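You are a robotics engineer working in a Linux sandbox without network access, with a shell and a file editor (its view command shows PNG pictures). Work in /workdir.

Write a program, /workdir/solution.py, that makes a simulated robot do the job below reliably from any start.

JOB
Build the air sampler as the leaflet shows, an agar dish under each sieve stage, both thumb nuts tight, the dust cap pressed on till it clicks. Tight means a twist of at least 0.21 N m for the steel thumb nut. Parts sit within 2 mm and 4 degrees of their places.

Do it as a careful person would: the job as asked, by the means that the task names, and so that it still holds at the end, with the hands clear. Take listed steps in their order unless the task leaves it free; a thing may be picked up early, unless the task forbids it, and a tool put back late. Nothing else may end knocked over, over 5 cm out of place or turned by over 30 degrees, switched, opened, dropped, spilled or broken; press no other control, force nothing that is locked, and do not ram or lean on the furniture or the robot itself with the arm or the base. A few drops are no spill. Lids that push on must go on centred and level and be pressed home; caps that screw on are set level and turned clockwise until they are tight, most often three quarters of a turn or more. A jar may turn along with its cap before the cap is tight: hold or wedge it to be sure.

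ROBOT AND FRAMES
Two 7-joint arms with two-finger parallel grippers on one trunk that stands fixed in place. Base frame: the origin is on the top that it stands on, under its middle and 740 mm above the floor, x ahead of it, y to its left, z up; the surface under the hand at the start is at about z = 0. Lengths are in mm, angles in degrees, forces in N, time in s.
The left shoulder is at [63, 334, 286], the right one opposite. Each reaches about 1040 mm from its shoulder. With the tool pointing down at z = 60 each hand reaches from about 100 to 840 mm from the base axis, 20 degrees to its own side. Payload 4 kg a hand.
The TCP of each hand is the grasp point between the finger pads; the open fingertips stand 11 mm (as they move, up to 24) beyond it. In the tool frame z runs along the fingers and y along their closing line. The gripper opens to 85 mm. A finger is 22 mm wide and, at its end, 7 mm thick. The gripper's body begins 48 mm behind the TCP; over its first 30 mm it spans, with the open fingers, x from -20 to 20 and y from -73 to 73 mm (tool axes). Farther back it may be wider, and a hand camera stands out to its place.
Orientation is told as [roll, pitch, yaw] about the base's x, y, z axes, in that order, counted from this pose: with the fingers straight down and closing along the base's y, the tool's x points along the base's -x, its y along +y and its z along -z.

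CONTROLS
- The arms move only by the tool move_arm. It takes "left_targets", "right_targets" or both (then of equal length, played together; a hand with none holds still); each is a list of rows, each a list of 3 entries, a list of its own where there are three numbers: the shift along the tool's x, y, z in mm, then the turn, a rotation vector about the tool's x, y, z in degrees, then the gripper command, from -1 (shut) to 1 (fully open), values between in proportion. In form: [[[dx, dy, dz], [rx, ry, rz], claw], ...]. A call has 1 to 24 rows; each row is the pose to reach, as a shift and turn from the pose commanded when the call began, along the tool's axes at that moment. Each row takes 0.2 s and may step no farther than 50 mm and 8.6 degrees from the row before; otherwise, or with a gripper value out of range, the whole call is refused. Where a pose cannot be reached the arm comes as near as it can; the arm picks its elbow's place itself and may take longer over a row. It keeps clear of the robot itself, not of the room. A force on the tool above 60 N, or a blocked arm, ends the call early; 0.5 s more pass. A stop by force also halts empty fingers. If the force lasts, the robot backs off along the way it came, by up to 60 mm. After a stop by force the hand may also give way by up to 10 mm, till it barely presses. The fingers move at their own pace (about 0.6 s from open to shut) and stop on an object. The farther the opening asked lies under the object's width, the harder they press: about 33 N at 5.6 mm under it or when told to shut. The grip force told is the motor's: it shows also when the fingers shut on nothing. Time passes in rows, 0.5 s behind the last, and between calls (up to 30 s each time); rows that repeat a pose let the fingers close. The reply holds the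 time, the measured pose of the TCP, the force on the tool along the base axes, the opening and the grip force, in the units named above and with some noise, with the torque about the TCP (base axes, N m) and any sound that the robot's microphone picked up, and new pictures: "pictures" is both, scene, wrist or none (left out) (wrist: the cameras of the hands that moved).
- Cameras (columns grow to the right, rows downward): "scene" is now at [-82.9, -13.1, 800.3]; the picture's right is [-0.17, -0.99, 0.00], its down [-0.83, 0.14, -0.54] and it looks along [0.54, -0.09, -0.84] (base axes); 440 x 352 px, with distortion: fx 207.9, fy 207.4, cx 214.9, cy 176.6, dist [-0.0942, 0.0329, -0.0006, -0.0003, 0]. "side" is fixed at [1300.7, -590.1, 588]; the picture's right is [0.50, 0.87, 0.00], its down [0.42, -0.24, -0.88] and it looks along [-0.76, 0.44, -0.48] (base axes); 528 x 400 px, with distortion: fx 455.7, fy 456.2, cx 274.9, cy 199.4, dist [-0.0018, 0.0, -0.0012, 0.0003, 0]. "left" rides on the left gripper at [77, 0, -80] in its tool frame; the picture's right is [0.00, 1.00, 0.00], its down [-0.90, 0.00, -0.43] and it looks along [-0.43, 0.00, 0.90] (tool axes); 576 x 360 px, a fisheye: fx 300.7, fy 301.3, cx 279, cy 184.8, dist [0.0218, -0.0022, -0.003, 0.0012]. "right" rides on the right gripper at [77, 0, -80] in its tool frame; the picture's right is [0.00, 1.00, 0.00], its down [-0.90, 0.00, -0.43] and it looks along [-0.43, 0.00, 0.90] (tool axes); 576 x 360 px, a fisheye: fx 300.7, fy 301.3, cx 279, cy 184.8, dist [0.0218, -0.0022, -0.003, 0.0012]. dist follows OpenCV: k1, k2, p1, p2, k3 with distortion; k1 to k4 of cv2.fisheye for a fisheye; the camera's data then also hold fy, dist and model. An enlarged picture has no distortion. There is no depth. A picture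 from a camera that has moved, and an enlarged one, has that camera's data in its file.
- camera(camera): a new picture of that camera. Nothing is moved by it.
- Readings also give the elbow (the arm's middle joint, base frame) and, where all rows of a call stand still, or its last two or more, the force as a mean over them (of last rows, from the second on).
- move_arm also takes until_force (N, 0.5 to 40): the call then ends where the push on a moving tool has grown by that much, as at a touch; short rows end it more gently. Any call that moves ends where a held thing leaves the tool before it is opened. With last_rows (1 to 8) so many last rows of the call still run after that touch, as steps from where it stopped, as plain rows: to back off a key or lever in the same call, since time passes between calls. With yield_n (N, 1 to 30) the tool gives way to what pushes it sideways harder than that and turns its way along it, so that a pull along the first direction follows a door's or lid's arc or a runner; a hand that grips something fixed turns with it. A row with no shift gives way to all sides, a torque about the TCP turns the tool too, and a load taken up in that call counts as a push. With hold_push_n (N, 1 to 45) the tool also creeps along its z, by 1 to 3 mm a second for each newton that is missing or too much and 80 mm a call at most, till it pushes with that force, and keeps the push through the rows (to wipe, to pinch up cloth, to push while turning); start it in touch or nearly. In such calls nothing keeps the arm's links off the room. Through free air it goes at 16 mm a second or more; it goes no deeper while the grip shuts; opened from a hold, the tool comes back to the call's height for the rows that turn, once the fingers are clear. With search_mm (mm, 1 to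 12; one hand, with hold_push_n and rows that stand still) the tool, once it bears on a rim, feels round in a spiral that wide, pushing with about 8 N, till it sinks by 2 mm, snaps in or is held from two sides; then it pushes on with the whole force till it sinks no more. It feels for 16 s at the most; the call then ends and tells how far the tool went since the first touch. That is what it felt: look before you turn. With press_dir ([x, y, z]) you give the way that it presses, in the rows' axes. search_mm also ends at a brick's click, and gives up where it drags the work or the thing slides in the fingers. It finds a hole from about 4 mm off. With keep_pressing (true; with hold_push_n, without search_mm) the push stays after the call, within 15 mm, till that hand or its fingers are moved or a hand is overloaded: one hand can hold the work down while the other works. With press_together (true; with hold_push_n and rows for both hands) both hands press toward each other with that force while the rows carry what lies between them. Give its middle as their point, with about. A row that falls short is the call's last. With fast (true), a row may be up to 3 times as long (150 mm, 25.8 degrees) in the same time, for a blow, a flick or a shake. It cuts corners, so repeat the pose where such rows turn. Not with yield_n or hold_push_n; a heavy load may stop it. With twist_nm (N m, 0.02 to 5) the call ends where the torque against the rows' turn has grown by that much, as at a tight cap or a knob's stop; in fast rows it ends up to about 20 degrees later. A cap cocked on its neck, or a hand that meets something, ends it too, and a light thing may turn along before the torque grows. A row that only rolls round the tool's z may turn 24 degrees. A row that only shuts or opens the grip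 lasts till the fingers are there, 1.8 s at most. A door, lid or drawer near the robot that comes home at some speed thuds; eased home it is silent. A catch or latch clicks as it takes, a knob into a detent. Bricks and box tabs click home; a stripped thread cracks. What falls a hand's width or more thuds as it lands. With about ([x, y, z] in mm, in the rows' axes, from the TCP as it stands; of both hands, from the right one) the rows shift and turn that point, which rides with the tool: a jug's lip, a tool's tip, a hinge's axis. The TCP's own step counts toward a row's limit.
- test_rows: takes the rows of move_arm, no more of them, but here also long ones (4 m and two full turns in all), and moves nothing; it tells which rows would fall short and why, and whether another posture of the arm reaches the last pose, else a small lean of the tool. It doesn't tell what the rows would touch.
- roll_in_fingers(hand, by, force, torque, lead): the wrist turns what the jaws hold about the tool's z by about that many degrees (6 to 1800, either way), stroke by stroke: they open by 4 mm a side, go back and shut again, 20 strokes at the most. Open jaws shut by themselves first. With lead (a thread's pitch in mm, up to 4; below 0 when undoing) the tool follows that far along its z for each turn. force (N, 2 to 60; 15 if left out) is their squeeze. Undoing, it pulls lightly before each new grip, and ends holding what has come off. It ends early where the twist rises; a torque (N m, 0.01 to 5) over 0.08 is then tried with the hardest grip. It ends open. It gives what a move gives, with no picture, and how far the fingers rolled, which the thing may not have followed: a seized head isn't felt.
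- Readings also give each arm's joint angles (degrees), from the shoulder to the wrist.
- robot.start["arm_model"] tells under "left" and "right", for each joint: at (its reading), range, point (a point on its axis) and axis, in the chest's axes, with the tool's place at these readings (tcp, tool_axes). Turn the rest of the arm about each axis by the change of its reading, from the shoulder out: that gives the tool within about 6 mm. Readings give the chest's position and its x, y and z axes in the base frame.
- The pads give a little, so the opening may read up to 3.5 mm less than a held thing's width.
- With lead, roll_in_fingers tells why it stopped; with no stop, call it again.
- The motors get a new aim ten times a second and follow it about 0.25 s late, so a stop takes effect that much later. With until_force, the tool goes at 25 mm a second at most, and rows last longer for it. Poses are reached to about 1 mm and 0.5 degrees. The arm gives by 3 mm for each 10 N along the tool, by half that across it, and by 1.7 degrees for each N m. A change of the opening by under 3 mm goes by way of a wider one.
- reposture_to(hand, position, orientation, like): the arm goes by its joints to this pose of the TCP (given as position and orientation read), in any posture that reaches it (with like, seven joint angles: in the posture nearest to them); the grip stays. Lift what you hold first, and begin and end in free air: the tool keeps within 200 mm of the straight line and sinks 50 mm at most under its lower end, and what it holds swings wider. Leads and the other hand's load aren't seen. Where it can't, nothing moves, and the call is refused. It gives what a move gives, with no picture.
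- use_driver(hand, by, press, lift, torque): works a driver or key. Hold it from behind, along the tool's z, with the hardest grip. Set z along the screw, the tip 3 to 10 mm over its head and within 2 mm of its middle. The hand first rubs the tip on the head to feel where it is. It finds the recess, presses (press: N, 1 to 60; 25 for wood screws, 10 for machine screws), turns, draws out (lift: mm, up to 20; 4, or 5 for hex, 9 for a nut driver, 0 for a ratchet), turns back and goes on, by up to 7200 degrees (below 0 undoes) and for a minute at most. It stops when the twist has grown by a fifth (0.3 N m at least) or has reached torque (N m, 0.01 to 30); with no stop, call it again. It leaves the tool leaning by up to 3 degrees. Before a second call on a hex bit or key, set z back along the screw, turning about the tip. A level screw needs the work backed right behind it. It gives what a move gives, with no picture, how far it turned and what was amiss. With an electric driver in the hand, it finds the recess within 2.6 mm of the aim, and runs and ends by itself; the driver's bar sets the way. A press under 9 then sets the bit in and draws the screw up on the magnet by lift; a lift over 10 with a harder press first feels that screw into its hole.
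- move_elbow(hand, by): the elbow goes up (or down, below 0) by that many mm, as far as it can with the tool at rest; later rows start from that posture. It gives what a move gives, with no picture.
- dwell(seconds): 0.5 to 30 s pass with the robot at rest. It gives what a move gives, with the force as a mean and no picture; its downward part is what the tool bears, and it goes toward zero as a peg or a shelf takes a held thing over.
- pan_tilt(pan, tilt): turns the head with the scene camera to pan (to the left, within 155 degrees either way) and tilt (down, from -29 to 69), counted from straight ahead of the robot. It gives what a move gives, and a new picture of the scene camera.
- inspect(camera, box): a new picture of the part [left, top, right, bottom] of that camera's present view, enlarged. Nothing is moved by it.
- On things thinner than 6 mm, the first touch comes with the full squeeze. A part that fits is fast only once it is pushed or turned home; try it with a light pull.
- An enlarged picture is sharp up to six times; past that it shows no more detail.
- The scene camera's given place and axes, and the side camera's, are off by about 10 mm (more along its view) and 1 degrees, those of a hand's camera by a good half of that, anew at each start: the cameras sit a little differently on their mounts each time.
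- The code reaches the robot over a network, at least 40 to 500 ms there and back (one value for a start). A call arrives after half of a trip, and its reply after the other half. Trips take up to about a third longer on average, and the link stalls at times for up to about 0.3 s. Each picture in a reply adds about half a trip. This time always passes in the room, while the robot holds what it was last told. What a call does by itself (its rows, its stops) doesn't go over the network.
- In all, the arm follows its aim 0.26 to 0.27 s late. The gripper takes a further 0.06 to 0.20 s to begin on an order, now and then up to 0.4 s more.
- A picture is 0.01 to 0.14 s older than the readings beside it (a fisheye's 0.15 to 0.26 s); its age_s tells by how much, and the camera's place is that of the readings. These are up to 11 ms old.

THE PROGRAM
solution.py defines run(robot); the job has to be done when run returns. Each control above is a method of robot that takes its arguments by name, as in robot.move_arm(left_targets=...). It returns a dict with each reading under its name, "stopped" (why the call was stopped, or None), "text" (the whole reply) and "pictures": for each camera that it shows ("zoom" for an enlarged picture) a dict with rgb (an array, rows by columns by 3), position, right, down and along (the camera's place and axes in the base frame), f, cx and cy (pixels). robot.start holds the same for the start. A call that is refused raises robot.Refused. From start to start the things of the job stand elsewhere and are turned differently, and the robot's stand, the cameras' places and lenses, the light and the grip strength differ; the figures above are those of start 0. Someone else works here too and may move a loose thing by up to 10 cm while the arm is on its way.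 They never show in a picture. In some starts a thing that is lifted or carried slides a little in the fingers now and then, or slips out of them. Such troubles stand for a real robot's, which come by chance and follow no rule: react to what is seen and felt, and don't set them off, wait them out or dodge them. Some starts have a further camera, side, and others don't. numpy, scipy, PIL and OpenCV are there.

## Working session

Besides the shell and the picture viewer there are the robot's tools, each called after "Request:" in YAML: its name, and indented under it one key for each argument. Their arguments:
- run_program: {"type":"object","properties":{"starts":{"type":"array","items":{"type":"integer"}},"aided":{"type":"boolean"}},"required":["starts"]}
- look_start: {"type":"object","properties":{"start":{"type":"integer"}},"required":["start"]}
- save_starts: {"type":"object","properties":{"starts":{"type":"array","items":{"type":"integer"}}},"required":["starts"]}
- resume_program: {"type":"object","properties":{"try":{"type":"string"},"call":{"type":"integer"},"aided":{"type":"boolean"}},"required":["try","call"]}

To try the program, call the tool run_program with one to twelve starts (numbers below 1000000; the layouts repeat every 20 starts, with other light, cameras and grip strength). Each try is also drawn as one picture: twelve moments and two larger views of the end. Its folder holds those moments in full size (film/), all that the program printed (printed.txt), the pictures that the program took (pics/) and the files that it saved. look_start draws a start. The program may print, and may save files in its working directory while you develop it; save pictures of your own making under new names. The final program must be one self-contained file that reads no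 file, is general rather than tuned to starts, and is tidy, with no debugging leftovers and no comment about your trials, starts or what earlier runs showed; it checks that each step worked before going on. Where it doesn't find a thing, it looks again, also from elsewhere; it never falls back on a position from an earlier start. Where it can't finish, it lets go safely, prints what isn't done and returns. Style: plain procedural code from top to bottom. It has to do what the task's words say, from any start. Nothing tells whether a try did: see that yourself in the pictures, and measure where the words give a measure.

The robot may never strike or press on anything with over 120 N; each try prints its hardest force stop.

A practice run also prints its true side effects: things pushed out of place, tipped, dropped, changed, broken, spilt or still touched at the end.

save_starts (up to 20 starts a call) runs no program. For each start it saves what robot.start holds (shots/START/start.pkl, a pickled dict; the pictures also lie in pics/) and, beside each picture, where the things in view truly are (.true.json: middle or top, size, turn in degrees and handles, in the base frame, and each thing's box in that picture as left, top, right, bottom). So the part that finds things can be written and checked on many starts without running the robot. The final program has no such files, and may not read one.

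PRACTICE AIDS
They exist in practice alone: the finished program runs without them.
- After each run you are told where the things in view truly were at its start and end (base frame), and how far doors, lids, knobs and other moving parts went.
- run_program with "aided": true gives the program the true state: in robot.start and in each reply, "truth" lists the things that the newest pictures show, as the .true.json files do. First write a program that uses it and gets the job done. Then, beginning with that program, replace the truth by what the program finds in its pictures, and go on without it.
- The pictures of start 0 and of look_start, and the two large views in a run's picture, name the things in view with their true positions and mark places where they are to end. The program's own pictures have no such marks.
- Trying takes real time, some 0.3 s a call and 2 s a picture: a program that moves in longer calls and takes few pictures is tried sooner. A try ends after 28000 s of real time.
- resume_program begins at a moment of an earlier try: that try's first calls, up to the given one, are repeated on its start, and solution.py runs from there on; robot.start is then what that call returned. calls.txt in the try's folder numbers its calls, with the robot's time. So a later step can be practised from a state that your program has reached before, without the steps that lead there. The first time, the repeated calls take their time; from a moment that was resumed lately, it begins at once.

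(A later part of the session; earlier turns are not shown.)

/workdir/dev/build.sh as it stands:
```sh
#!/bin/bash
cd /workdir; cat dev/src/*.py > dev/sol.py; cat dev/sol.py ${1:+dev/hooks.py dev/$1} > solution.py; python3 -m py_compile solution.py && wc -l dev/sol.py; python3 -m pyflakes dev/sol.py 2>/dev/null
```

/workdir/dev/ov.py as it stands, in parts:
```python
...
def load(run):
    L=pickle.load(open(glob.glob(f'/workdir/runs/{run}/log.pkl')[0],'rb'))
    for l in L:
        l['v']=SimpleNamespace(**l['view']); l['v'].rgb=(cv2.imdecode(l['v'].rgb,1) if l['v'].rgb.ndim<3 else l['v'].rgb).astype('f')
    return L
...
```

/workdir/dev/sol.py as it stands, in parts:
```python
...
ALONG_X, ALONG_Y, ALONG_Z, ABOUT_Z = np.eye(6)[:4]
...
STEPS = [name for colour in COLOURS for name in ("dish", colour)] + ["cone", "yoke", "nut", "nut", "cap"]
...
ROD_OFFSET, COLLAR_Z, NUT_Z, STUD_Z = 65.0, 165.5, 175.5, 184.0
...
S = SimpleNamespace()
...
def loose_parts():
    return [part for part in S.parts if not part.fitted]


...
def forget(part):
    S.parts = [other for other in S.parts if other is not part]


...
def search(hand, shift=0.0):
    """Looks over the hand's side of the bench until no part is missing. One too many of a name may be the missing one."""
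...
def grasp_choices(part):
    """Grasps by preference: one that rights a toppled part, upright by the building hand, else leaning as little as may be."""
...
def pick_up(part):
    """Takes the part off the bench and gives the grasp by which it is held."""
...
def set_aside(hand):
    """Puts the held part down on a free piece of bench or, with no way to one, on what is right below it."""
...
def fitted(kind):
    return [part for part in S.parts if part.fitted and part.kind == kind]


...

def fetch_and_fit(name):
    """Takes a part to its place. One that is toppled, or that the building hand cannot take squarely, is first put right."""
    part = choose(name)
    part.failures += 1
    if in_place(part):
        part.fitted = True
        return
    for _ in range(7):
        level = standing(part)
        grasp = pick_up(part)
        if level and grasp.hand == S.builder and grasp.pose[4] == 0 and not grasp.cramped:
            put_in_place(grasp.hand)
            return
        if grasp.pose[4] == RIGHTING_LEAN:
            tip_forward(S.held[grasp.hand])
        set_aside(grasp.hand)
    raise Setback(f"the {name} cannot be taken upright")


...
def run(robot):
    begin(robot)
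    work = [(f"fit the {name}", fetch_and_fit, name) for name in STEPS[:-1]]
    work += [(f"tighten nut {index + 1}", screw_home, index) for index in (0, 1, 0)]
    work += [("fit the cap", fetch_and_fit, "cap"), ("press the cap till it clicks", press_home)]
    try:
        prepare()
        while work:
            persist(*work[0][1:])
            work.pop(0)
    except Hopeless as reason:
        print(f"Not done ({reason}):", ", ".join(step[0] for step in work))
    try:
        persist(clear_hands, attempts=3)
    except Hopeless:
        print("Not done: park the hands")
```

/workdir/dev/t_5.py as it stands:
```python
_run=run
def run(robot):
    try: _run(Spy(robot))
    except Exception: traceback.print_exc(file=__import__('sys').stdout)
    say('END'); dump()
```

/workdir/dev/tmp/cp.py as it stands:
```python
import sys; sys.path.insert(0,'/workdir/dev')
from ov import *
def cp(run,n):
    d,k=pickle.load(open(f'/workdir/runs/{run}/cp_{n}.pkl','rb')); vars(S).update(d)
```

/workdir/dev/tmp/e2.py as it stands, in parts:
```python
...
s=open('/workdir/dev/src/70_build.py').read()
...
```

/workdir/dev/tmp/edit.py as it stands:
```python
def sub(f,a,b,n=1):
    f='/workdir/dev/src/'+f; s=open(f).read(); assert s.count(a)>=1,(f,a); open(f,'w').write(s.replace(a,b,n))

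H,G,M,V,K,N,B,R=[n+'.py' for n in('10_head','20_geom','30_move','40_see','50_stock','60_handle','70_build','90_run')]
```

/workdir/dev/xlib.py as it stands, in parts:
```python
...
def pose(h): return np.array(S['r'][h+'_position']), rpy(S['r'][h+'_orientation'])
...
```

```bash
cd /workdir/dev/tmp; cat > e43.py <<'EOF'
from edit import *
sub(B,'''def fetch_and_fit(name):''','''def make_room():
    """Moves the nuts and the cap away from the base, where the finished stack would hem them in."""
    for part in loose_parts():
        if part.kind in ("nut", "cap") and part.failures < 2 and np.linalg.norm(part.place[:2] - S.base[:2]) < 95:
            part.failures += 1
            set_aside(pick_up(part).hand)


def fetch_and_fit(name):''')
sub(R,'''    work = [(f"fit the {name}", fetch_and_fit, name) for name in STEPS[:-1]]
''','''    work = [("make room round the base", make_room)]
    work += [(f"fit the {name}", fetch_and_fit, name) for name in STEPS[:-1]]
''')
EOF
python e43.py; cd ..; ./build.sh t_5.py; cd tmp; cat > v16.py <<'EOF'
from cp import *
import glob,re,time
for f in sorted(glob.glob('/workdir/runs/03[12]*/printed.txt')):
    run=f.split('/')[-2]; n=int(re.search(r'#(\d+) t\d+ CHECKPOINT prepared',open(f).read()).group(1))
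    S.fallen=[]; S.failed_grasps=[]; cp(run,n); out=[]
    for p in S.parts:
        d=np.linalg.norm(p.place[:2]-S.base[:2])
        if d<125:
            g=next(grasp_choices(p),None)
            out.append(f"{p.name} d{d:.0f} {g.hand[0]} h{g.pose[3]:.0f} l{g.pose[4]:.0f} {'CR'*g.cramped} m{g.merit:.0f}")
    print(run,'|',' ; '.join(out),flush=True)
EOF
python v16.py
```

```text
1953 dev/sol.py
031_start100 | cone d97 r h80 l0  m36 ; red d107 r h70 l0  m38
031_start101 | nut d92 r h180 l0  m23 ; nut d103 r h30 l0  m32
031_start102 | dish d92 r h260 l0  m30 ; red d82 r h90 l0  m22
031_start103 | nut d69 r h90 l0  m17
031_start104 | 
031_start105 | dish d102 r h90 l0  m34 ; dish d113 r h280 l0  m25 ; dish d103 r h300 l-16  m20 ; nut d121 r h10 l-8  m21
031_start106 | blue d101 r h260 l0  m35
031_start107 | dish d119 r h20 l0  m31
031_start108 | dish d102 r h70 l0  m37
031_start109 | nut d84 r h270 l0  m16 ; dish d118 r h0 l-8  m20
031_start110 | dish d106 r h60 l0  m39
031_start111 | orange d113 r h50 l0  m38 ; dish d120 r h0 l0  m40
032_start112 | dish d114 r h40 l0  m35 ; nut d77 r h90 l0  m27
032_start113 | nut d117 l h0 l0  m37 ; dish d121 l h330 l0  m39 ; green d103 l h35 l0 CR m10
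032_start114 | dish d82 r h90 l0  m31 ; dish d101 r h280 l0  m36
032_start115 | 
032_start116 | orange d117 r h80 l0  m38 ; dish d108 r h290 l0  m37
032_start117 | nut d116 r h150 l8 CR m9
032_start118 | cone d95 l h320 l0  m40 ; nut d81 l h180 l0 CR m12
032_start119 | 
032_start121 | nut d92 r h180 l0  m23 ; nut d103 r h30 l0  m32
032_start127 | dish d121 r h20 l0  m33
032_start133 | nut d117 l h0 l0  m37 ; green d102 l h35 l0 CR m11 ; dish d122 l h330 l0  m39
032_start138 | nut d80 l h180 l0  m6 ; cone d96 l h320 l0  m40
```

```bash
cd /workdir/dev/tmp; cat > e44.py <<'EOF'
from edit import *
f='../src/'+B; s=open(f).read(); a=s.index('def make_room('); b=s.index('def fetch_and_fit(')
open(f,'w').write(s[:a]+'''def hemmed_in(part):
    """Whether the yoke, once fitted, would leave no roomy grasp of the part."""
    yoke = SimpleNamespace(kind="yoke", place=S.base + COLLAR_Z * ALONG_Z, fitted=True)
    S.parts.append(yoke)
    grasp = next(grasp_choices(part), None)
    forget(yoke)
    return grasp is None or grasp.cramped


def make_room():
    for part in loose_parts():
        if part.kind in ("nut", "cap") and part.failures < 2 and hemmed_in(part):
            part.failures += 1
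            set_aside(pick_up(part).hand)


'''+s[b:])
sub(R,'''    work = [("make room round the base", make_room)]
    work += [(f"fit the {name}", fetch_and_fit, name) for name in STEPS[:-1]]
''','''    work = [(f"fit the {name}", fetch_and_fit, name) for name in STEPS[:-1]]
    work.insert(STEPS.index("yoke"), ("move what the yoke would hem in", make_room))
''')
EOF
python e44.py; cd ..; ./build.sh t_5.py; cd tmp; cat > v16.py <<'EOF'
from cp import *
import glob,re,time
for f in sorted(glob.glob('/workdir/runs/03[12]*/printed.txt')):
    run=f.split('/')[-2]; m=re.search(r'#(\d+) t\d+ CHECKPOINT cone',open(f).read())
    if not m: continue
    S.fallen=[]; S.failed_grasps=[]; cp(run,int(m.group(1))); out=[]
    for p in loose_parts():
        if p.kind in('nut','cap') and hemmed_in(p):
            g=next(grasp_choices(p),None)
            out.append(f"{p.name} {g.hand[0]} h{g.pose[3]:.0f} l{g.pose[4]:.0f} {'CR'*g.cramped} m{g.merit:.0f}")
    if out: print(run,'|',' ; '.join(out),flush=True)
EOF
python v16.py
```

```text
1961 dev/sol.py
032_start117 | nut r h150 l8 CR m9
032_start118 | nut l h180 l0 CR m12
032_start138 | nut l h180 l0  m6
```

```bash
cd /workdir/dev/tmp; cat > e45.py <<'EOF'
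from edit import *
f='../src/'+B; s=open(f).read(); a=s.index('def hemmed_in('); b=s.index('def make_room(')
open(f,'w').write(s[:a]+'''def room_to_grasp(part):
    grasp = next(grasp_choices(part), None)
    return 0.0 if grasp is None else grasp.merit if grasp.cramped else np.inf


def hemmed_in(part):
    """Whether the part would be harder to grasp once the yoke is fitted."""
    parts, now = S.parts, room_to_grasp(part)
    yoke = SimpleNamespace(kind="yoke", place=S.base + COLLAR_Z * ALONG_Z, fitted=True)
    S.parts = [other for other in parts if other.kind != "yoke"] + [yoke]
    later = room_to_grasp(part)
    S.parts = parts
    return later < now


'''+s[b:])
EOF
python e45.py; cd ..; ./build.sh t_5.py; cd tmp; python v16.py; cat ../build.sh ../ev.sh ../ev2.sh; df -h /workdir | tail -1
```

```text
1967 dev/sol.py
032_start118 | nut l h180 l0 CR m12
032_start138 | nut l h180 l0  m6
#!/bin/bash
cd /workdir; cat dev/src/*.py > dev/sol.py; cat dev/sol.py ${1:+dev/hooks.py dev/$1} > solution.py; python3 -m py_compile solution.py && wc -l dev/sol.py; python3 -m pyflakes dev/sol.py 2>/dev/null
#!/bin/bash
# only the unusual events of runs
for d in "$@"; do echo "== $(basename $d)"; grep -v -E "TRUTH NEW.*[0-9][0-9]\.0\] tilt [01]$|settle err|stock |move_elbow|APPROACH|picked|CHECKPOINT|calib|leaflet \[|base \[|locate [a-z]+ True|lowered True|load \[|^ +#[0-9]+ t[0-9.]+ (move_arm \{'(until_force|hold_push_n': 4)|roll_in)|thread True|pressed True True|top nut" $d/printed.txt | sed -E 's/ +/ /g; s/\[ /[/g; s/ \]/]/g' | cut -c1-${W:-170} | uniq -c | sed -E 's/^ +1 //' | head -${N:-14}; done
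#!/bin/bash
for d in "$@"; do echo "== $(basename $d)"; grep -E "^[a-zA-Z]|TIGHTEN|TIP|CRAMPED" $d/printed.txt | grep -v "^cpu" | sed -E 's/ +/ /g; s/.*TIGHTEN ([0-9.]+).*/T\1/' | cut -c1-150 | tr '\n' ';' | fold -w 400; echo; done
/dev/vda        252G  6.1G   76G   8% /
```

```bash
cd /workdir/dev; ./build.sh; cmp sol.py ../solution.py && echo clean; cp ../solution.py tmp/clean_1.py; awk 'length>130' ../solution.py | wc -l
```

```text
1967 dev/sol.py
clean
7
```

Request:
run_program:
  starts: [141,147,153,158,140,142,143,144,145,146,148,157]

```text
start 141: the program ran to its end; ended at 2009 s after 1034 calls; force stops 0; side effects: none; picture: runs/034_start141/film.png
truly, at the start (base frame, mm): agar dish middle [363.0, 75.0, 7.0], turned -43.0 degrees; blue sieve stage middle [320.0, -4.0, 13.0], turned -147.0 degrees; agar dish middle [267.0, 181.0, 7.0], turned 97.0 degrees; green sieve stage middle [56.0, 211.0, 13.0], turned 31.0 degrees; agar dish middle [225.0, 380.0, 7.0], turned 91.0 degrees; yellow sieve stage middle [237.0, -330.0, 13.0], turned -53.0 degrees; agar dish middle [208.0, 479.0, 7.0], turned 54.0 degrees; orange sieve stage middle [343.0, -232.0, 13.0], turned -94.0 degrees; agar dish middle [365.0, 401.0, 7.0], turned 85.0 degrees; red sieve stage middle [157.0, -238.0, 13.0], turned -29.0 degrees; inlet cone middle [299.0, 373.0, 28.0], turned -180.0 degrees; black yoke middle [127.0, -89.0, 5.0], turned 152.0 degrees; steel thumb nut middle [106.0, 96.0, 8.0], turned 73.0 degrees; steel thumb nut middle [284.0, 79.0, 8.0], turned -21.0 degrees; white dust cap middle [139.0, 206.0, 8.0], turned -135.0 degrees
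truly, at the end (base frame, mm): agar dish middle [186.0, 50.0, 58.0], turned -43.0 degrees; blue sieve stage middle [185.0, 50.0, 43.0], turned -147.0 degrees; agar dish middle [185.0, 50.0, 37.0], turned 77.0 degrees; green sieve stage middle [186.0, 51.0, 64.0], turned -82.0 degrees; agar dish middle [186.0, 50.0, 79.0], turned -2.0 degrees; yellow sieve stage middle [185.0, 50.0, 85.0], turned -35.0 degrees; agar dish middle [185.0, 49.0, 121.0], turned -47.0 degrees; orange sieve stage middle [186.0, 49.0, 106.0], turned -71.0 degrees; agar dish middle [185.0, 50.0, 100.0], turned 24.0 degrees; red sieve stage middle [185.0, 49.0, 127.0], turned -80.0 degrees; inlet cone middle [185.0, 49.0, 163.0], turned 159.0 degrees; black yoke middle [185.0, 50.0, 171.0], turned -90.0 degrees; steel thumb nut middle [185.0, 115.0, 183.0], turned 44.0 degrees; steel thumb nut middle [185.0, -15.0, 183.0], turned 105.0 degrees; white dust cap middle [185.0, 49.0, 187.0], turned -74.0 degrees
the green is not where it was
the orange has slipped out of the fingers
the yoke has slipped out of the fingers

start 147: the program ran to its end; ended at 1475 s after 604 calls; force stops 0; side effects: none; picture: runs/034_start147/film.png
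truly, at the start (base frame, mm): agar dish middle [384.0, -64.0, 7.0], turned 138.0 degrees; blue sieve stage middle [247.0, -342.0, 13.0], turned -104.0 degrees; agar dish middle [316.0, -39.0, 7.0], turned -110.0 degrees; green sieve stage middle [355.0, -294.0, 13.0], turned -34.0 degrees; agar dish middle [267.0, 249.0, 7.0], turned 67.0 degrees; yellow sieve stage middle [258.0, -114.0, 13.0], turned 105.0 degrees; agar dish middle [260.0, 142.0, 7.0], turned 151.0 degrees; orange sieve stage middle [84.0, -136.0, 13.0], turned -3.0 degrees; agar dish middle [144.0, 518.0, 7.0], turned -166.0 degrees; red sieve stage middle [158.0, -232.0, 13.0], turned -5.0 degrees; inlet cone middle [365.0, 414.0, 28.0], turned -163.0 degrees; black yoke middle [59.0, 151.0, 5.0], turned -142.0 degrees; steel thumb nut middle [280.0, 438.0, 8.0], turned 153.0 degrees; steel thumb nut middle [172.0, 266.0, 8.0], turned 128.0 degrees; white dust cap middle [367.0, 149.0, 8.0], turned -128.0 degrees
truly, at the end (base frame, mm): agar dish middle [185.0, 51.0, 100.0], turned 149.0 degrees; blue sieve stage middle [185.0, 50.0, 43.0], turned -64.0 degrees; agar dish middle [185.0, 50.0, 58.0], turned -79.0 degrees; green sieve stage middle [185.0, 49.0, 64.0], turned 6.0 degrees; agar dish middle [185.0, 49.0, 79.0], turned 47.0 degrees; yellow sieve stage middle [185.0, 50.0, 85.0], turned 105.0 degrees; agar dish middle [185.0, 50.0, 37.0], turned -179.0 degrees; orange sieve stage middle [184.0, 50.0, 106.0], turned 16.0 degrees; agar dish middle [185.0, 50.0, 121.0], turned -47.0 degrees; red sieve stage middle [185.0, 50.0, 127.0], turned -56.0 degrees; inlet cone middle [185.0, 50.0, 163.0], turned 126.0 degrees; black yoke middle [185.0, 49.0, 171.0], turned -90.0 degrees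; steel thumb nut middle [185.0, -15.0, 183.0], turned -126.0 degrees; steel thumb nut middle [185.0, 115.0, 183.0], turned -92.0 degrees; white dust cap middle [185.0, 50.0, 187.0], turned -137.0 degrees

start 153: the program ran to its end; ended at 1646 s after 668 calls; force stops 0; side effects: none; picture: runs/034_start153/film.png
truly, at the start (base frame, mm): agar dish middle [133.0, -5.0, 7.0], turned -137.0 degrees; blue sieve stage middle [319.0, -345.0, 13.0], turned -151.0 degrees; agar dish middle [305.0, -180.0, 7.0], turned -125.0 degrees; green sieve stage middle [101.0, -209.0, 13.0], turned -143.0 degrees; agar dish middle [183.0, 260.0, 7.0], turned 158.0 degrees; yellow sieve stage middle [143.0, -567.0, 13.0], turned -42.0 degrees; agar dish middle [168.0, 343.0, 7.0], turned 118.0 degrees; orange sieve stage middle [164.0, -353.0, 13.0], turned 145.0 degrees; agar dish middle [173.0, 68.0, 7.0], turned 153.0 degrees; red sieve stage middle [243.0, -467.0, 13.0], turned 147.0 degrees; inlet cone middle [390.0, -148.0, 28.0], turned -104.0 degrees; black yoke middle [40.0, 162.0, 5.0], turned 69.0 degrees; steel thumb nut middle [339.0, -76.0, 8.0], turned -154.0 degrees; steel thumb nut middle [274.0, -73.0, 8.0], turned -43.0 degrees; white dust cap middle [320.0, 80.0, 8.0], turned -62.0 degrees
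truly, at the end (base frame, mm): agar dish middle [185.0, -150.0, 58.0], turned -46.0 degrees; blue sieve stage middle [185.0, -150.0, 43.0], turned -163.0 degrees; agar dish middle [186.0, -150.0, 37.0], turned -154.0 degrees; green sieve stage middle [185.0, -150.0, 64.0], turned 131.0 degrees; agar dish middle [185.0, -150.0, 100.0], turned -141.0 degrees; yellow sieve stage middle [185.0, -150.0, 85.0], turned -167.0 degrees; agar dish middle [184.0, -150.0, 121.0], turned -169.0 degrees; orange sieve stage middle [185.0, -150.0, 106.0], turned 83.0 degrees; agar dish middle [184.0, -150.0, 79.0], turned 167.0 degrees; red sieve stage middle [184.0, -150.0, 127.0], turned -175.0 degrees; inlet cone middle [184.0, -150.0, 163.0], turned -94.0 degrees; black yoke middle [185.0, -151.0, 171.0], turned -90.0 degrees; steel thumb nut middle [185.0, -215.0, 183.0], turned -92.0 degrees; steel thumb nut middle [185.0, -85.0, 183.0], turned -37.0 degrees; white dust cap middle [184.0, -150.0, 187.0], turned -73.0 degrees
the dish has slipped out of the fingers
the red is not where it was

start 158: the program ran to its end; ended at 1507 s after 610 calls; force stops 0; side effects: none; picture: runs/034_start158/film.png
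truly, at the start (base frame, mm): agar dish middle [392.0, -40.0, 7.0], turned 143.0 degrees; blue sieve stage middle [362.0, -338.0, 13.0], turned -25.0 degrees; agar dish middle [358.0, 360.0, 7.0], turned -73.0 degrees; green sieve stage middle [78.0, -151.0, 13.0], turned 51.0 degrees; agar dish middle [308.0, 211.0, 7.0], turned 169.0 degrees; yellow sieve stage middle [233.0, -279.0, 13.0], turned -112.0 degrees; agar dish middle [323.0, 72.0, 7.0], turned -31.0 degrees; orange sieve stage middle [242.0, 87.0, 13.0], turned 158.0 degrees; agar dish middle [170.0, 390.0, 7.0], turned 112.0 degrees; red sieve stage middle [353.0, -234.0, 13.0], turned 20.0 degrees; inlet cone middle [271.0, -93.0, 28.0], turned 58.0 degrees; black yoke middle [126.0, 135.0, 5.0], turned 114.0 degrees; steel thumb nut middle [119.0, -4.0, 8.0], turned 1.0 degrees; steel thumb nut middle [5.0, 192.0, 8.0], turned 50.0 degrees; white dust cap middle [365.0, 160.0, 8.0], turned -115.0 degrees
truly, at the end (base frame, mm): agar dish middle [185.0, -49.0, 58.0], turned 143.0 degrees; blue sieve stage middle [185.0, -50.0, 43.0], turned -9.0 degrees; agar dish middle [184.0, -50.0, 121.0], turned -132.0 degrees; green sieve stage middle [184.0, -49.0, 64.0], turned 150.0 degrees; agar dish middle [184.0, -50.0, 79.0], turned 149.0 degrees; yellow sieve stage middle [184.0, -50.0, 85.0], turned -92.0 degrees; agar dish middle [185.0, -50.0, 37.0], turned -40.0 degrees; orange sieve stage middle [185.0, -50.0, 106.0], turned 58.0 degrees; agar dish middle [185.0, -49.0, 100.0], turned -176.0 degrees; red sieve stage middle [185.0, -50.0, 127.0], turned 30.0 degrees; inlet cone middle [184.0, -50.0, 163.0], turned 58.0 degrees; black yoke middle [184.0, -50.0, 171.0], turned -90.0 degrees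; steel thumb nut middle [185.0, 15.0, 183.0], turned -171.0 degrees; steel thumb nut middle [185.0, -115.0, 183.0], turned 14.0 degrees; white dust cap middle [184.0, -50.0, 187.0], turned -134.0 degrees
the left hand fell short of its goal
the left hand fell short of its goal
the right hand fell short of its goal

start 140: the program ran to its end; ended at 1664 s after 641 calls; force stops 0; side effects: none; picture: runs/034_start140/film.png
truly, at the start (base frame, mm): agar dish middle [376.0, -269.0, 7.0], turned 4.0 degrees; blue sieve stage middle [382.0, -169.0, 13.0], turned 137.0 degrees; agar dish middle [818.0, -157.0, 7.0], turned -12.0 degrees; green sieve stage middle [285.0, -156.0, 13.0], turned 27.0 degrees; agar dish middle [704.0, -190.0, 7.0], turned -173.0 degrees; yellow sieve stage middle [236.0, -319.0, 13.0], turned 104.0 degrees; agar dish middle [933.0, -51.0, 7.0], turned -35.0 degrees; orange sieve stage middle [117.0, -169.0, 13.0], turned -142.0 degrees; agar dish middle [728.0, -389.0, 7.0], turned -9.0 degrees; red sieve stage middle [552.0, -79.0, 13.0], turned -76.0 degrees; inlet cone middle [543.0, -282.0, 28.0], turned -34.0 degrees; black yoke middle [811.0, 42.0, 5.0], turned -85.0 degrees; steel thumb nut middle [714.0, -126.0, 8.0], turned -48.0 degrees; steel thumb nut middle [848.0, -315.0, 8.0], turned -48.0 degrees; white dust cap middle [736.0, -277.0, 8.0], turned -37.0 degrees; sampler leaflet middle [405.0, 120.0, 133.0], turned 13.0 degrees
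truly, at the end (base frame, mm): agar dish middle [550.0, -185.0, 58.0], turned 31.0 degrees; blue sieve stage middle [550.0, -185.0, 43.0], turned 137.0 degrees; agar dish middle [550.0, -185.0, 79.0], turned 14.0 degrees; green sieve stage middle [550.0, -185.0, 64.0], turned -25.0 degrees; agar dish middle [549.0, -185.0, 37.0], turned -173.0 degrees; yellow sieve stage middle [551.0, -185.0, 85.0], turned -91.0 degrees; agar dish middle [551.0, -185.0, 121.0], turned -178.0 degrees; orange sieve stage middle [551.0, -185.0, 106.0], turned -175.0 degrees; agar dish middle [551.0, -185.0, 100.0], turned 41.0 degrees; red sieve stage middle [551.0, -184.0, 127.0], turned -128.0 degrees; inlet cone middle [551.0, -184.0, 163.0], turned -34.0 degrees; black yoke middle [551.0, -185.0, 171.0], turned -179.0 degrees; steel thumb nut middle [615.0, -185.0, 183.0], turned -2.0 degrees; steel thumb nut middle [485.0, -185.0, 183.0], turned 52.0 degrees; white dust cap middle [551.0, -184.0, 187.0], turned 4.0 degrees; sampler leaflet middle [405.0, 120.0, 133.0], turned 13.0 degrees
the green has slipped out of the fingers
the yellow has slipped out of the fingers
the orange needs another grasp

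start 142: the program ran to its end; ended at 1745 s after 897 calls; force stops 0; side effects: none; picture: runs/034_start142/film.png
truly, at the start (base frame, mm): agar dish middle [577.0, -356.0, 7.0], turned -169.0 degrees; blue sieve stage middle [297.0, -212.0, 13.0], turned -157.0 degrees; agar dish middle [991.0, -329.0, 7.0], turned 67.0 degrees; green sieve stage middle [450.0, -315.0, 13.0], turned 81.0 degrees; agar dish middle [524.0, -276.0, 7.0], turned 162.0 degrees; yellow sieve stage middle [176.0, -348.0, 13.0], turned 31.0 degrees; agar dish middle [663.0, -90.0, 7.0], turned -171.0 degrees; orange sieve stage middle [175.0, -112.0, 13.0], turned -167.0 degrees; agar dish middle [845.0, -359.0, 7.0], turned 159.0 degrees; red sieve stage middle [521.0, -108.0, 13.0], turned -118.0 degrees; inlet cone middle [695.0, -193.0, 28.0], turned -114.0 degrees; black yoke middle [866.0, 5.0, 5.0], turned -177.0 degrees; steel thumb nut middle [790.0, -255.0, 8.0], turned -59.0 degrees; steel thumb nut middle [648.0, -354.0, 8.0], turned 134.0 degrees; white dust cap middle [699.0, -358.0, 8.0], turned 24.0 degrees; sampler leaflet middle [521.0, 155.0, 133.0], turned -14.0 degrees
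truly, at the end (base frame, mm): agar dish middle [551.0, -185.0, 58.0], turned -129.0 degrees; blue sieve stage middle [550.0, -185.0, 43.0], turned -148.0 degrees; agar dish middle [551.0, -185.0, 121.0], turned -162.0 degrees; green sieve stage middle [551.0, -185.0, 64.0], turned 121.0 degrees; agar dish middle [550.0, -184.0, 79.0], turned -174.0 degrees; yellow sieve stage middle [551.0, -186.0, 85.0], turned 78.0 degrees; agar dish middle [550.0, -185.0, 37.0], turned -161.0 degrees; orange sieve stage middle [551.0, -185.0, 106.0], turned 89.0 degrees; agar dish middle [551.0, -185.0, 100.0], turned -160.0 degrees; red sieve stage middle [550.0, -185.0, 127.0], turned -158.0 degrees; inlet cone middle [550.0, -185.0, 163.0], turned -103.0 degrees; black yoke middle [551.0, -185.0, 171.0], turned 1.0 degrees; steel thumb nut middle [485.0, -185.0, 183.0], turned 23.0 degrees; steel thumb nut middle [615.0, -185.0, 183.0], turned -138.0 degrees; white dust cap middle [550.0, -185.0, 187.0], turned 65.0 degrees; sampler leaflet middle [521.0, 155.0, 133.0], turned -14.0 degrees
the dish is not where it was

start 143: the program ran to its end; ended at 1739 s after 897 calls; force stops 0; side effects: none; picture: runs/034_start143/film.png
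truly, at the start (base frame, mm): agar dish middle [824.0, -187.0, 7.0], turned 24.0 degrees; blue sieve stage middle [201.0, -340.0, 13.0], turned 53.0 degrees; agar dish middle [677.0, -180.0, 7.0], turned 120.0 degrees; green sieve stage middle [162.0, -215.0, 13.0], turned 43.0 degrees; agar dish middle [744.0, -277.0, 7.0], turned -95.0 degrees; yellow sieve stage middle [307.0, -148.0, 13.0], turned -114.0 degrees; agar dish middle [493.0, -372.0, 7.0], turned 116.0 degrees; orange sieve stage middle [581.0, -336.0, 13.0], turned 141.0 degrees; agar dish middle [899.0, -216.0, 7.0], turned -63.0 degrees; red sieve stage middle [260.0, -19.0, 13.0], turned -56.0 degrees; inlet cone middle [418.0, -29.0, 28.0], turned -98.0 degrees; black yoke middle [885.0, -323.0, 5.0], turned -177.0 degrees; steel thumb nut middle [690.0, -323.0, 8.0], turned -36.0 degrees; steel thumb nut middle [438.0, -117.0, 8.0], turned 171.0 degrees; white dust cap middle [660.0, -55.0, 8.0], turned 77.0 degrees; sampler leaflet middle [471.0, 168.0, 133.0], turned 11.0 degrees
truly, at the end (base frame, mm): agar dish middle [451.0, -185.0, 100.0], turned 53.0 degrees; blue sieve stage middle [450.0, -185.0, 43.0], turned 90.0 degrees; agar dish middle [450.0, -185.0, 58.0], turned 150.0 degrees; green sieve stage middle [450.0, -185.0, 64.0], turned 31.0 degrees; agar dish middle [450.0, -185.0, 79.0], turned -55.0 degrees; yellow sieve stage middle [450.0, -185.0, 85.0], turned 136.0 degrees; agar dish middle [451.0, -185.0, 37.0], turned 165.0 degrees; orange sieve stage middle [450.0, -185.0, 106.0], turned -149.0 degrees; agar dish middle [450.0, -184.0, 121.0], turned -32.0 degrees; red sieve stage middle [450.0, -185.0, 127.0], turned -56.0 degrees; inlet cone middle [449.0,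 -185.0, 163.0], turned -97.0 degrees; black yoke middle [449.0, -185.0, 171.0], turned -180.0 degrees; steel thumb nut middle [385.0, -185.0, 183.0], turned 65.0 degrees; steel thumb nut middle [515.0, -185.0, 183.0], turned 165.0 degrees; white dust cap middle [449.0, -185.0, 187.0], turned 97.0 degrees; sampler leaflet middle [471.0, 168.0, 133.0], turned 11.0 degrees
the orange is not where it was
the yoke has slipped out of the fingers

start 144: the program ran to its end; ended at 2050 s after 1109 calls; force stops 0; side effects: none; picture: runs/034_start144/film.png
truly, at the start (base frame, mm): agar dish middle [419.0, -261.0, 7.0], turned -68.0 degrees; blue sieve stage middle [258.0, -186.0, 13.0], turned -102.0 degrees; agar dish middle [738.0, -103.0, 7.0], turned 138.0 degrees; green sieve stage middle [130.0, -177.0, 13.0], turned -76.0 degrees; agar dish middle [869.0, -300.0, 7.0], turned -40.0 degrees; yellow sieve stage middle [365.0, -168.0, 13.0], turned 162.0 degrees; agar dish middle [429.0, -360.0, 7.0], turned -71.0 degrees; orange sieve stage middle [338.0, -310.0, 13.0], turned 148.0 degrees; agar dish middle [836.0, -145.0, 7.0], turned 148.0 degrees; red sieve stage middle [175.0, -89.0, 13.0], turned -103.0 degrees; inlet cone middle [906.0, -142.0, 28.0], turned -87.0 degrees; black yoke middle [711.0, -266.0, 5.0], turned -97.0 degrees; steel thumb nut middle [595.0, -350.0, 8.0], turned 9.0 degrees; steel thumb nut middle [792.0, -32.0, 8.0], turned 151.0 degrees; white dust cap middle [694.0, 89.0, 8.0], turned -172.0 degrees; sampler leaflet middle [403.0, 157.0, 133.0], turned 12.0 degrees
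truly, at the end (base frame, mm): agar dish middle [551.0, -185.0, 37.0], turned -28.0 degrees; blue sieve stage middle [550.0, -185.0, 43.0], turned 142.0 degrees; agar dish middle [550.0, -185.0, 58.0], turned 164.0 degrees; green sieve stage middle [550.0, -186.0, 64.0], turned -105.0 degrees; agar dish middle [551.0, -185.0, 121.0], turned 99.0 degrees; yellow sieve stage middle [550.0, -186.0, 85.0], turned 171.0 degrees; agar dish middle [550.0, -185.0, 79.0], turned -38.0 degrees; orange sieve stage middle [550.0, -185.0, 106.0], turned -172.0 degrees; agar dish middle [550.0, -186.0, 100.0], turned 179.0 degrees; red sieve stage middle [550.0, -185.0, 127.0], turned -126.0 degrees; inlet cone middle [550.0, -186.0, 163.0], turned -52.0 degrees; black yoke middle [550.0, -185.0, 171.0], turned 180.0 degrees; steel thumb nut middle [615.0, -185.0, 183.0], turned 103.0 degrees; steel thumb nut middle [485.0, -185.0, 183.0], turned 82.0 degrees; white dust cap middle [550.0, -186.0, 187.0], turned -142.0 degrees; sampler leaflet middle [403.0, 157.0, 133.0], turned 12.0 degrees
the blue has slipped out of the fingers
the blue has slipped out of the fingers
the dish has slipped out of the fingers
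the cone has slipped out of the fingers
the nut has slipped out of the fingers
the nut is not where it was
the nut is not where it was

start 145: the program ran to its end; ended at 1450 s after 620 calls; force stops 0; side effects: none; picture: runs/034_start145/film.png
truly, at the start (base frame, mm): agar dish middle [533.0, -283.0, 7.0], turned 10.0 degrees; blue sieve stage middle [90.0, -93.0, 13.0], turned -136.0 degrees; agar dish middle [280.0, -260.0, 7.0], turned -165.0 degrees; green sieve stage middle [202.0, -158.0, 13.0], turned -150.0 degrees; agar dish middle [404.0, -99.0, 7.0], turned 119.0 degrees; yellow sieve stage middle [-83.0, -121.0, 13.0], turned -2.0 degrees; agar dish middle [435.0, -259.0, 7.0], turned -104.0 degrees; orange sieve stage middle [150.0, -259.0, 13.0], turned 120.0 degrees; agar dish middle [607.0, -261.0, 7.0], turned 112.0 degrees; red sieve stage middle [195.0, -50.0, 13.0], turned -40.0 degrees; inlet cone middle [483.0, -24.0, 28.0], turned 156.0 degrees; black yoke middle [335.0, -20.0, 5.0], turned 13.0 degrees; steel thumb nut middle [400.0, -359.0, 8.0], turned -160.0 degrees; steel thumb nut middle [470.0, -168.0, 8.0], turned 158.0 degrees; white dust cap middle [682.0, -310.0, 8.0], turned -6.0 degrees; sampler leaflet middle [320.0, 138.0, 133.0], turned 3.0 degrees
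truly, at the end (base frame, mm): agar dish middle [350.0, -185.0, 100.0], turned 41.0 degrees; blue sieve stage middle [350.0, -186.0, 43.0], turned -59.0 degrees; agar dish middle [350.0, -185.0, 58.0], turned -61.0 degrees; green sieve stage middle [350.0, -186.0, 64.0], turned 58.0 degrees; agar dish middle [350.0, -185.0, 37.0], turned 70.0 degrees; yellow sieve stage middle [350.0, -185.0, 85.0], turned -102.0 degrees; agar dish middle [350.0, -185.0, 79.0], turned 17.0 degrees; orange sieve stage middle [351.0, -185.0, 106.0], turned 81.0 degrees; agar dish middle [351.0, -186.0, 121.0], turned 142.0 degrees; red sieve stage middle [350.0, -185.0, 127.0], turned -50.0 degrees; inlet cone middle [350.0, -185.0, 163.0], turned 158.0 degrees; black yoke middle [350.0, -185.0, 171.0], turned 0.0 degrees; steel thumb nut middle [415.0, -185.0, 183.0], turned -63.0 degrees; steel thumb nut middle [285.0, -185.0, 183.0], turned -90.0 degrees; white dust cap middle [350.0, -185.0, 187.0], turned 38.0 degrees; sampler leaflet middle [320.0, 138.0, 133.0], turned 3.0 degrees
the cap is not where it was

start 146: the program ran to its end; ended at 1641 s after 804 calls; force stops 0; side effects: none; picture: runs/034_start146/film.png
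truly, at the start (base frame, mm): agar dish middle [836.0, -242.0, 7.0], turned 124.0 degrees; blue sieve stage middle [418.0, -282.0, 13.0], turned -85.0 degrees; agar dish middle [651.0, -235.0, 7.0], turned -101.0 degrees; green sieve stage middle [419.0, -41.0, 13.0], turned 110.0 degrees; agar dish middle [495.0, -340.0, 7.0], turned 108.0 degrees; yellow sieve stage middle [143.0, -174.0, 13.0], turned -75.0 degrees; agar dish middle [414.0, -381.0, 7.0], turned 1.0 degrees; orange sieve stage middle [300.0, -360.0, 13.0], turned -80.0 degrees; agar dish middle [812.0, -84.0, 7.0], turned -108.0 degrees; red sieve stage middle [302.0, -165.0, 13.0], turned -71.0 degrees; inlet cone middle [594.0, -26.0, 28.0], turned -112.0 degrees; black yoke middle [722.0, -5.0, 5.0], turned -116.0 degrees; steel thumb nut middle [713.0, -365.0, 8.0], turned -132.0 degrees; steel thumb nut middle [554.0, -274.0, 8.0], turned -57.0 degrees; white dust cap middle [556.0, -106.0, 8.0], turned -99.0 degrees; sampler leaflet middle [422.0, 206.0, 133.0], turned -15.0 degrees
truly, at the end (base frame, mm): agar dish middle [450.0, -185.0, 121.0], turned 152.0 degrees; blue sieve stage middle [450.0, -185.0, 43.0], turned 55.0 degrees; agar dish middle [450.0, -186.0, 79.0], turned -71.0 degrees; green sieve stage middle [450.0, -186.0, 64.0], turned 110.0 degrees; agar dish middle [449.0, -185.0, 37.0], turned 148.0 degrees; yellow sieve stage middle [450.0, -186.0, 85.0], turned -100.0 degrees; agar dish middle [450.0, -185.0, 58.0], turned 51.0 degrees; orange sieve stage middle [450.0, -185.0, 106.0], turned 81.0 degrees; agar dish middle [451.0, -185.0, 100.0], turned -90.0 degrees; red sieve stage middle [451.0, -186.0, 127.0], turned 169.0 degrees; inlet cone middle [451.0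, -186.0, 163.0], turned -94.0 degrees; black yoke middle [451.0, -185.0, 171.0], turned -180.0 degrees; steel thumb nut middle [515.0, -185.0, 183.0], turned -41.0 degrees; steel thumb nut middle [385.0, -185.0, 183.0], turned 89.0 degrees; white dust cap middle [451.0, -186.0, 187.0], turned -101.0 degrees; sampler leaflet middle [422.0, 206.0, 133.0], turned -15.0 degrees
the cone has slipped out of the fingers
the yoke has slipped out of the fingers
the nut has slipped out of the fingers

start 148: the program ran to its end; ended at 1290 s after 565 calls; force stops 0; side effects: none; picture: runs/034_start148/film.png
truly, at the start (base frame, mm): agar dish middle [625.0, -85.0, 7.0], turned -72.0 degrees; blue sieve stage middle [231.0, -371.0, 13.0], turned -178.0 degrees; agar dish middle [422.0, -378.0, 7.0], turned 177.0 degrees; green sieve stage middle [299.0, -170.0, 13.0], turned 180.0 degrees; agar dish middle [598.0, -230.0, 7.0], turned -149.0 degrees; yellow sieve stage middle [229.0, -256.0, 13.0], turned 147.0 degrees; agar dish middle [437.0, -288.0, 7.0], turned -169.0 degrees; orange sieve stage middle [352.0, -365.0, 13.0], turned -172.0 degrees; agar dish middle [788.0, -341.0, 7.0], turned -23.0 degrees; red sieve stage middle [203.0, -106.0, 13.0], turned 53.0 degrees; inlet cone middle [571.0, -315.0, 28.0], turned 12.0 degrees; black yoke middle [434.0, -39.0, 5.0], turned -147.0 degrees; steel thumb nut middle [776.0, -277.0, 8.0], turned 74.0 degrees; steel thumb nut middle [889.0, -110.0, 8.0], turned -27.0 degrees; white dust cap middle [687.0, -4.0, 8.0], turned 85.0 degrees; sampler leaflet middle [444.0, 200.0, 133.0], turned -8.0 degrees
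truly, at the end (base frame, mm): agar dish middle [451.0, -185.0, 100.0], turned -52.0 degrees; blue sieve stage middle [450.0, -185.0, 43.0], turned -162.0 degrees; agar dish middle [451.0, -186.0, 79.0], turned -132.0 degrees; green sieve stage middle [451.0, -186.0, 64.0], turned 40.0 degrees; agar dish middle [451.0, -185.0, 58.0], turned -139.0 degrees; yellow sieve stage middle [450.0, -186.0, 85.0], turned 142.0 degrees; agar dish middle [449.0, -186.0, 37.0], turned 161.0 degrees; orange sieve stage middle [450.0, -185.0, 106.0], turned -122.0 degrees; agar dish middle [450.0, -185.0, 121.0], turned 119.0 degrees; red sieve stage middle [450.0, -185.0, 127.0], turned 33.0 degrees; inlet cone middle [450.0, -185.0, 163.0], turned 52.0 degrees; black yoke middle [450.0, -185.0, 171.0], turned 180.0 degrees; steel thumb nut middle [515.0, -185.0, 183.0], turned 173.0 degrees; steel thumb nut middle [385.0, -185.0, 183.0], turned 67.0 degrees; white dust cap middle [450.0, -185.0, 187.0], turned 96.0 degrees; sampler leaflet middle [444.0, 200.0, 133.0], turned -8.0 degrees
the dish has slipped out of the fingers

start 157: the program ran to its end; ended at 1447 s after 725 calls; force stops 0; side effects: none; picture: runs/034_start157/film.png
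truly, at the start (base frame, mm): agar dish middle [963.0, -321.0, 7.0], turned -38.0 degrees; blue sieve stage middle [204.0, -294.0, 13.0], turned 142.0 degrees; agar dish middle [846.0, -127.0, 7.0], turned 89.0 degrees; green sieve stage middle [434.0, -77.0, 13.0], turned 55.0 degrees; agar dish middle [787.0, -246.0, 7.0], turned 131.0 degrees; yellow sieve stage middle [463.0, -295.0, 13.0], turned -29.0 degrees; agar dish middle [758.0, -315.0, 7.0], turned 55.0 degrees; orange sieve stage middle [402.0, -171.0, 13.0], turned 40.0 degrees; agar dish middle [651.0, -312.0, 7.0], turned -132.0 degrees; red sieve stage middle [268.0, -176.0, 13.0], turned -171.0 degrees; inlet cone middle [562.0, -338.0, 28.0], turned -7.0 degrees; black yoke middle [698.0, -34.0, 5.0], turned -92.0 degrees; steel thumb nut middle [661.0, -153.0, 8.0], turned -105.0 degrees; steel thumb nut middle [756.0, -124.0, 8.0], turned -179.0 degrees; white dust cap middle [639.0, -380.0, 8.0], turned -44.0 degrees; sampler leaflet middle [422.0, 109.0, 133.0], turned 8.0 degrees
truly, at the end (base frame, mm): agar dish middle [551.0, -185.0, 121.0], turned 97.0 degrees; blue sieve stage middle [550.0, -185.0, 43.0], turned 174.0 degrees; agar dish middle [551.0, -185.0, 100.0], turned 105.0 degrees; green sieve stage middle [550.0, -185.0, 64.0], turned 35.0 degrees; agar dish middle [551.0, -185.0, 58.0], turned -115.0 degrees; yellow sieve stage middle [550.0, -185.0, 85.0], turned 71.0 degrees; agar dish middle [550.0, -185.0, 79.0], turned 95.0 degrees; orange sieve stage middle [550.0, -185.0, 106.0], turned -89.0 degrees; agar dish middle [551.0, -185.0, 37.0], turned -131.0 degrees; red sieve stage middle [550.0, -185.0, 127.0], turned -171.0 degrees; inlet cone middle [550.0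, -185.0, 163.0], turned 33.0 degrees; black yoke middle [550.0, -184.0, 171.0], turned 180.0 degrees; steel thumb nut middle [615.0, -185.0, 183.0], turned -7.0 degrees; steel thumb nut middle [485.0, -185.0, 183.0], turned -95.0 degrees; white dust cap middle [550.0, -185.0, 187.0], turned -3.0 degrees; sampler leaflet middle [422.0, 109.0, 133.0], turned 8.0 degrees
no clear way for the right hand
```

```bash
cd /workdir/runs; ls 034_start158; ls 034_start158/pics | wc -l; ls 034_start158/pics | head -8; head -5 034_start158/calls.txt | cut -c1-400; grep -n -i "short\|reach" 034_start158/calls.txt | cut -c1-400 | head
```

```text
calls.txt
film
film.png
pics
printed.txt
solution.py
202
000_left.json
000_left.png
000_right.json
000_right.png
000_scene.json
000_scene.png
000_side.json
000_side.png
1 7.7 s reposture_to
2 15.7 s reposture_to
3 16.9 s pan_tilt
4 17.1 s inspect
5 20.6 s move_arm
```

View /workdir/runs/034_start144/film.png

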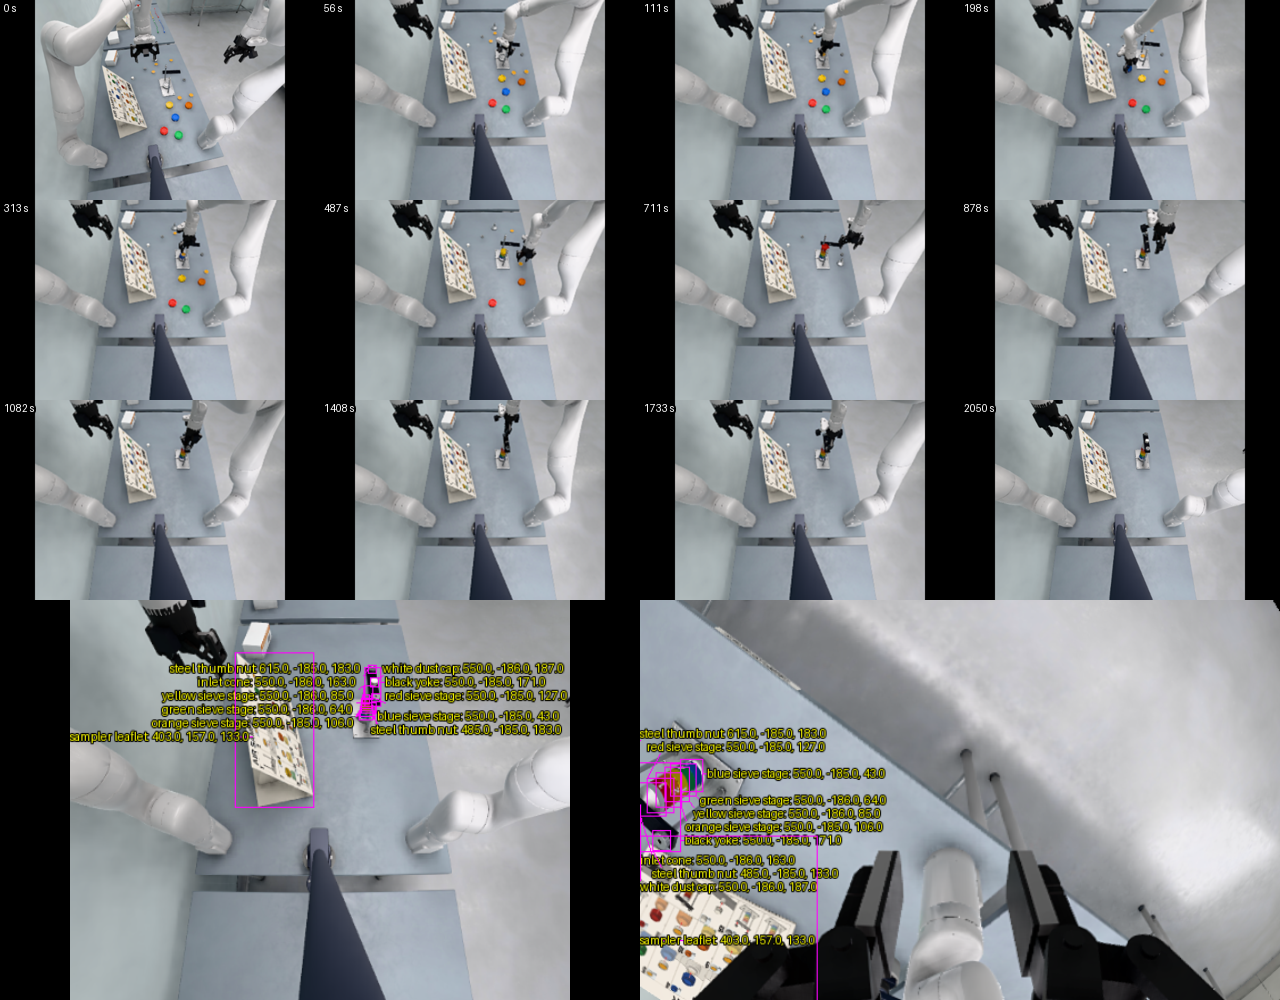

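```bash
cd /workdir/dev/tmp; cat > v17.py <<'EOF'
import pickle,glob,re,numpy as np
np.set_printoptions(suppress=True,linewidth=220,precision=2)
for f in sorted(glob.glob('/workdir/runs/03[12]*/calls.pkl')):
    C={c[0]:c for c in pickle.load(open(f,'rb'))}; txt=open(f.replace('calls.pkl','printed.txt')).read()
    ends=[(int(n),float(t),float(a),float(g)) for n,t,a,g in re.findall(r'#(\d+) t\d+ TIGHTEN ([\d.]+) turned ([\d.]+) grip ([\d.]+)',txt)]
    if not ends: continue
    out=[];zero=[];plate=[]
    for n,t,a,g in ends:
        k=int(round(a/3)); h='left' if 'left_targets' in C[n][2] else 'right'
        T=np.array([C[i][3][h+'_torque'][2] for i in range(n-k+1,n+1)]); zero+=[C[n+1][3][h+'_torque'][2],C[n+2][3][h+'_torque'][2]]
        out.append(T)
        if k==20: plate.append(T[-10:])
    print(f.split('/')[-2],'grip',g,'zero',np.mean(zero).round(3),np.std(zero).round(3),'plateau',[float(p.mean().round(2)) for p in plate],np.mean([p.std() for p in plate]).round(3) if plate else '', '|', [T[-3:].tolist() for T in out if len(T)<20])
EOF
python v17.py
```

```text
031_start100 grip 40.7 zero -0.012 0.02 plateau []  | [[0.22, 0.26, 0.37], [0.25, 0.22, 0.38], [0.26, 0.29, 0.44]]
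031_start101 grip 32.6 zero 0.007 0.024 plateau [0.18] 0.1 | [[0.23, 0.18, 0.41], [0.34]]
031_start102 grip 34.5 zero 0.007 0.019 plateau []  | [[0.18, 0.18, 0.37], [0.27, 0.32, 0.34], [0.36]]
031_start103 grip 33.8 zero -0.001 0.014 plateau [0.15, 0.17] 0.097 | [[0.14, 0.18, 0.36], [0.19, 0.29, 0.35]]
031_start104 grip 21.9 zero 0.001 0.021 plateau [0.13, 0.12, 0.12, 0.12, 0.11, 0.11, 0.13, 0.12, 0.12, 0.14, 0.14, 0.14, 0.13, 0.12, 0.14] 0.078 | []
031_start105 grip 45.0 zero 0.003 0.009 plateau []  | [[0.32, 0.25, 0.48], [0.15, 0.3, 0.47], [0.32, 0.46]]
031_start106 grip 37.0 zero 0.002 0.025 plateau []  | [[0.18, 0.2, 0.36], [0.2, 0.23, 0.36], [0.1, 0.19, 0.37]]
031_start108 grip 38.0 zero 0.02 0.021 plateau [0.17] 0.1 | [[0.21, 0.23, 0.35], [0.31, 0.34]]
031_start109 grip 40.9 zero 0.007 0.014 plateau []  | [[0.22, 0.17, 0.39], [0.27, 0.23, 0.44], [0.3, 0.39]]
031_start110 grip 39.9 zero -0.013 0.015 plateau []  | [[0.15, 0.24, 0.37], [0.28, 0.18, 0.41], [0.16, 0.28, 0.46]]
031_start111 grip 24.5 zero 0.002 0.016 plateau [0.14, 0.15, 0.15, 0.12, 0.14, 0.16, 0.14, 0.15] 0.101 | [[0.07, 0.2, 0.36], [0.04, 0.16, 0.34]]
032_start112 grip 41.6 zero -0.013 0.023 plateau []  | [[0.26, 0.31, 0.4], [0.29, 0.32, 0.34], [0.17, 0.29, 0.35]]
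032_start114 grip 29.6 zero 0.005 0.017 plateau [0.21] 0.103 | [[0.28, 0.31, 0.35], [0.08, 0.28, 0.36]]
032_start115 grip 32.7 zero -0.012 0.031 plateau []  | [[0.15, 0.14, 0.34], [0.3, 0.17, 0.36], [0.24, 0.26, 0.42]]
032_start116 grip 43.7 zero -0.002 0.023 plateau []  | [[0.26, 0.25, 0.39], [0.18, 0.33, 0.45], [0.24, 0.4]]
032_start117 grip 42.9 zero 0.005 0.024 plateau []  | [[0.24, 0.3, 0.36], [0.15, 0.12, 0.37], [0.39]]
032_start118 grip 44.0 zero 0.002 0.017 plateau []  | [[0.27, 0.31, 0.51], [0.21, 0.25, 0.37], [0.1, 0.16, 0.43]]
032_start119 grip 36.6 zero -0.01 0.021 plateau []  | [[0.32, 0.3, 0.36], [0.18, 0.27, 0.35], [0.15, 0.19, 0.53]]
032_start121 grip 34.9 zero -0.018 0.016 plateau []  | [[0.32, 0.22, 0.38], [0.26, 0.25, 0.4], [0.38]]
032_start133 grip 30.5 zero -0.001 0.017 plateau [0.21] 0.103 | [[0.28, 0.4], [0.27, 0.33, 0.34], [0.26, 0.38]]
032_start138 grip 29.9 zero -0.006 0.024 plateau [0.18] 0.095 | [[0.09, 0.12, 0.37], [0.23, 0.2, 0.34], [0.0, 0.19, 0.35]]
```

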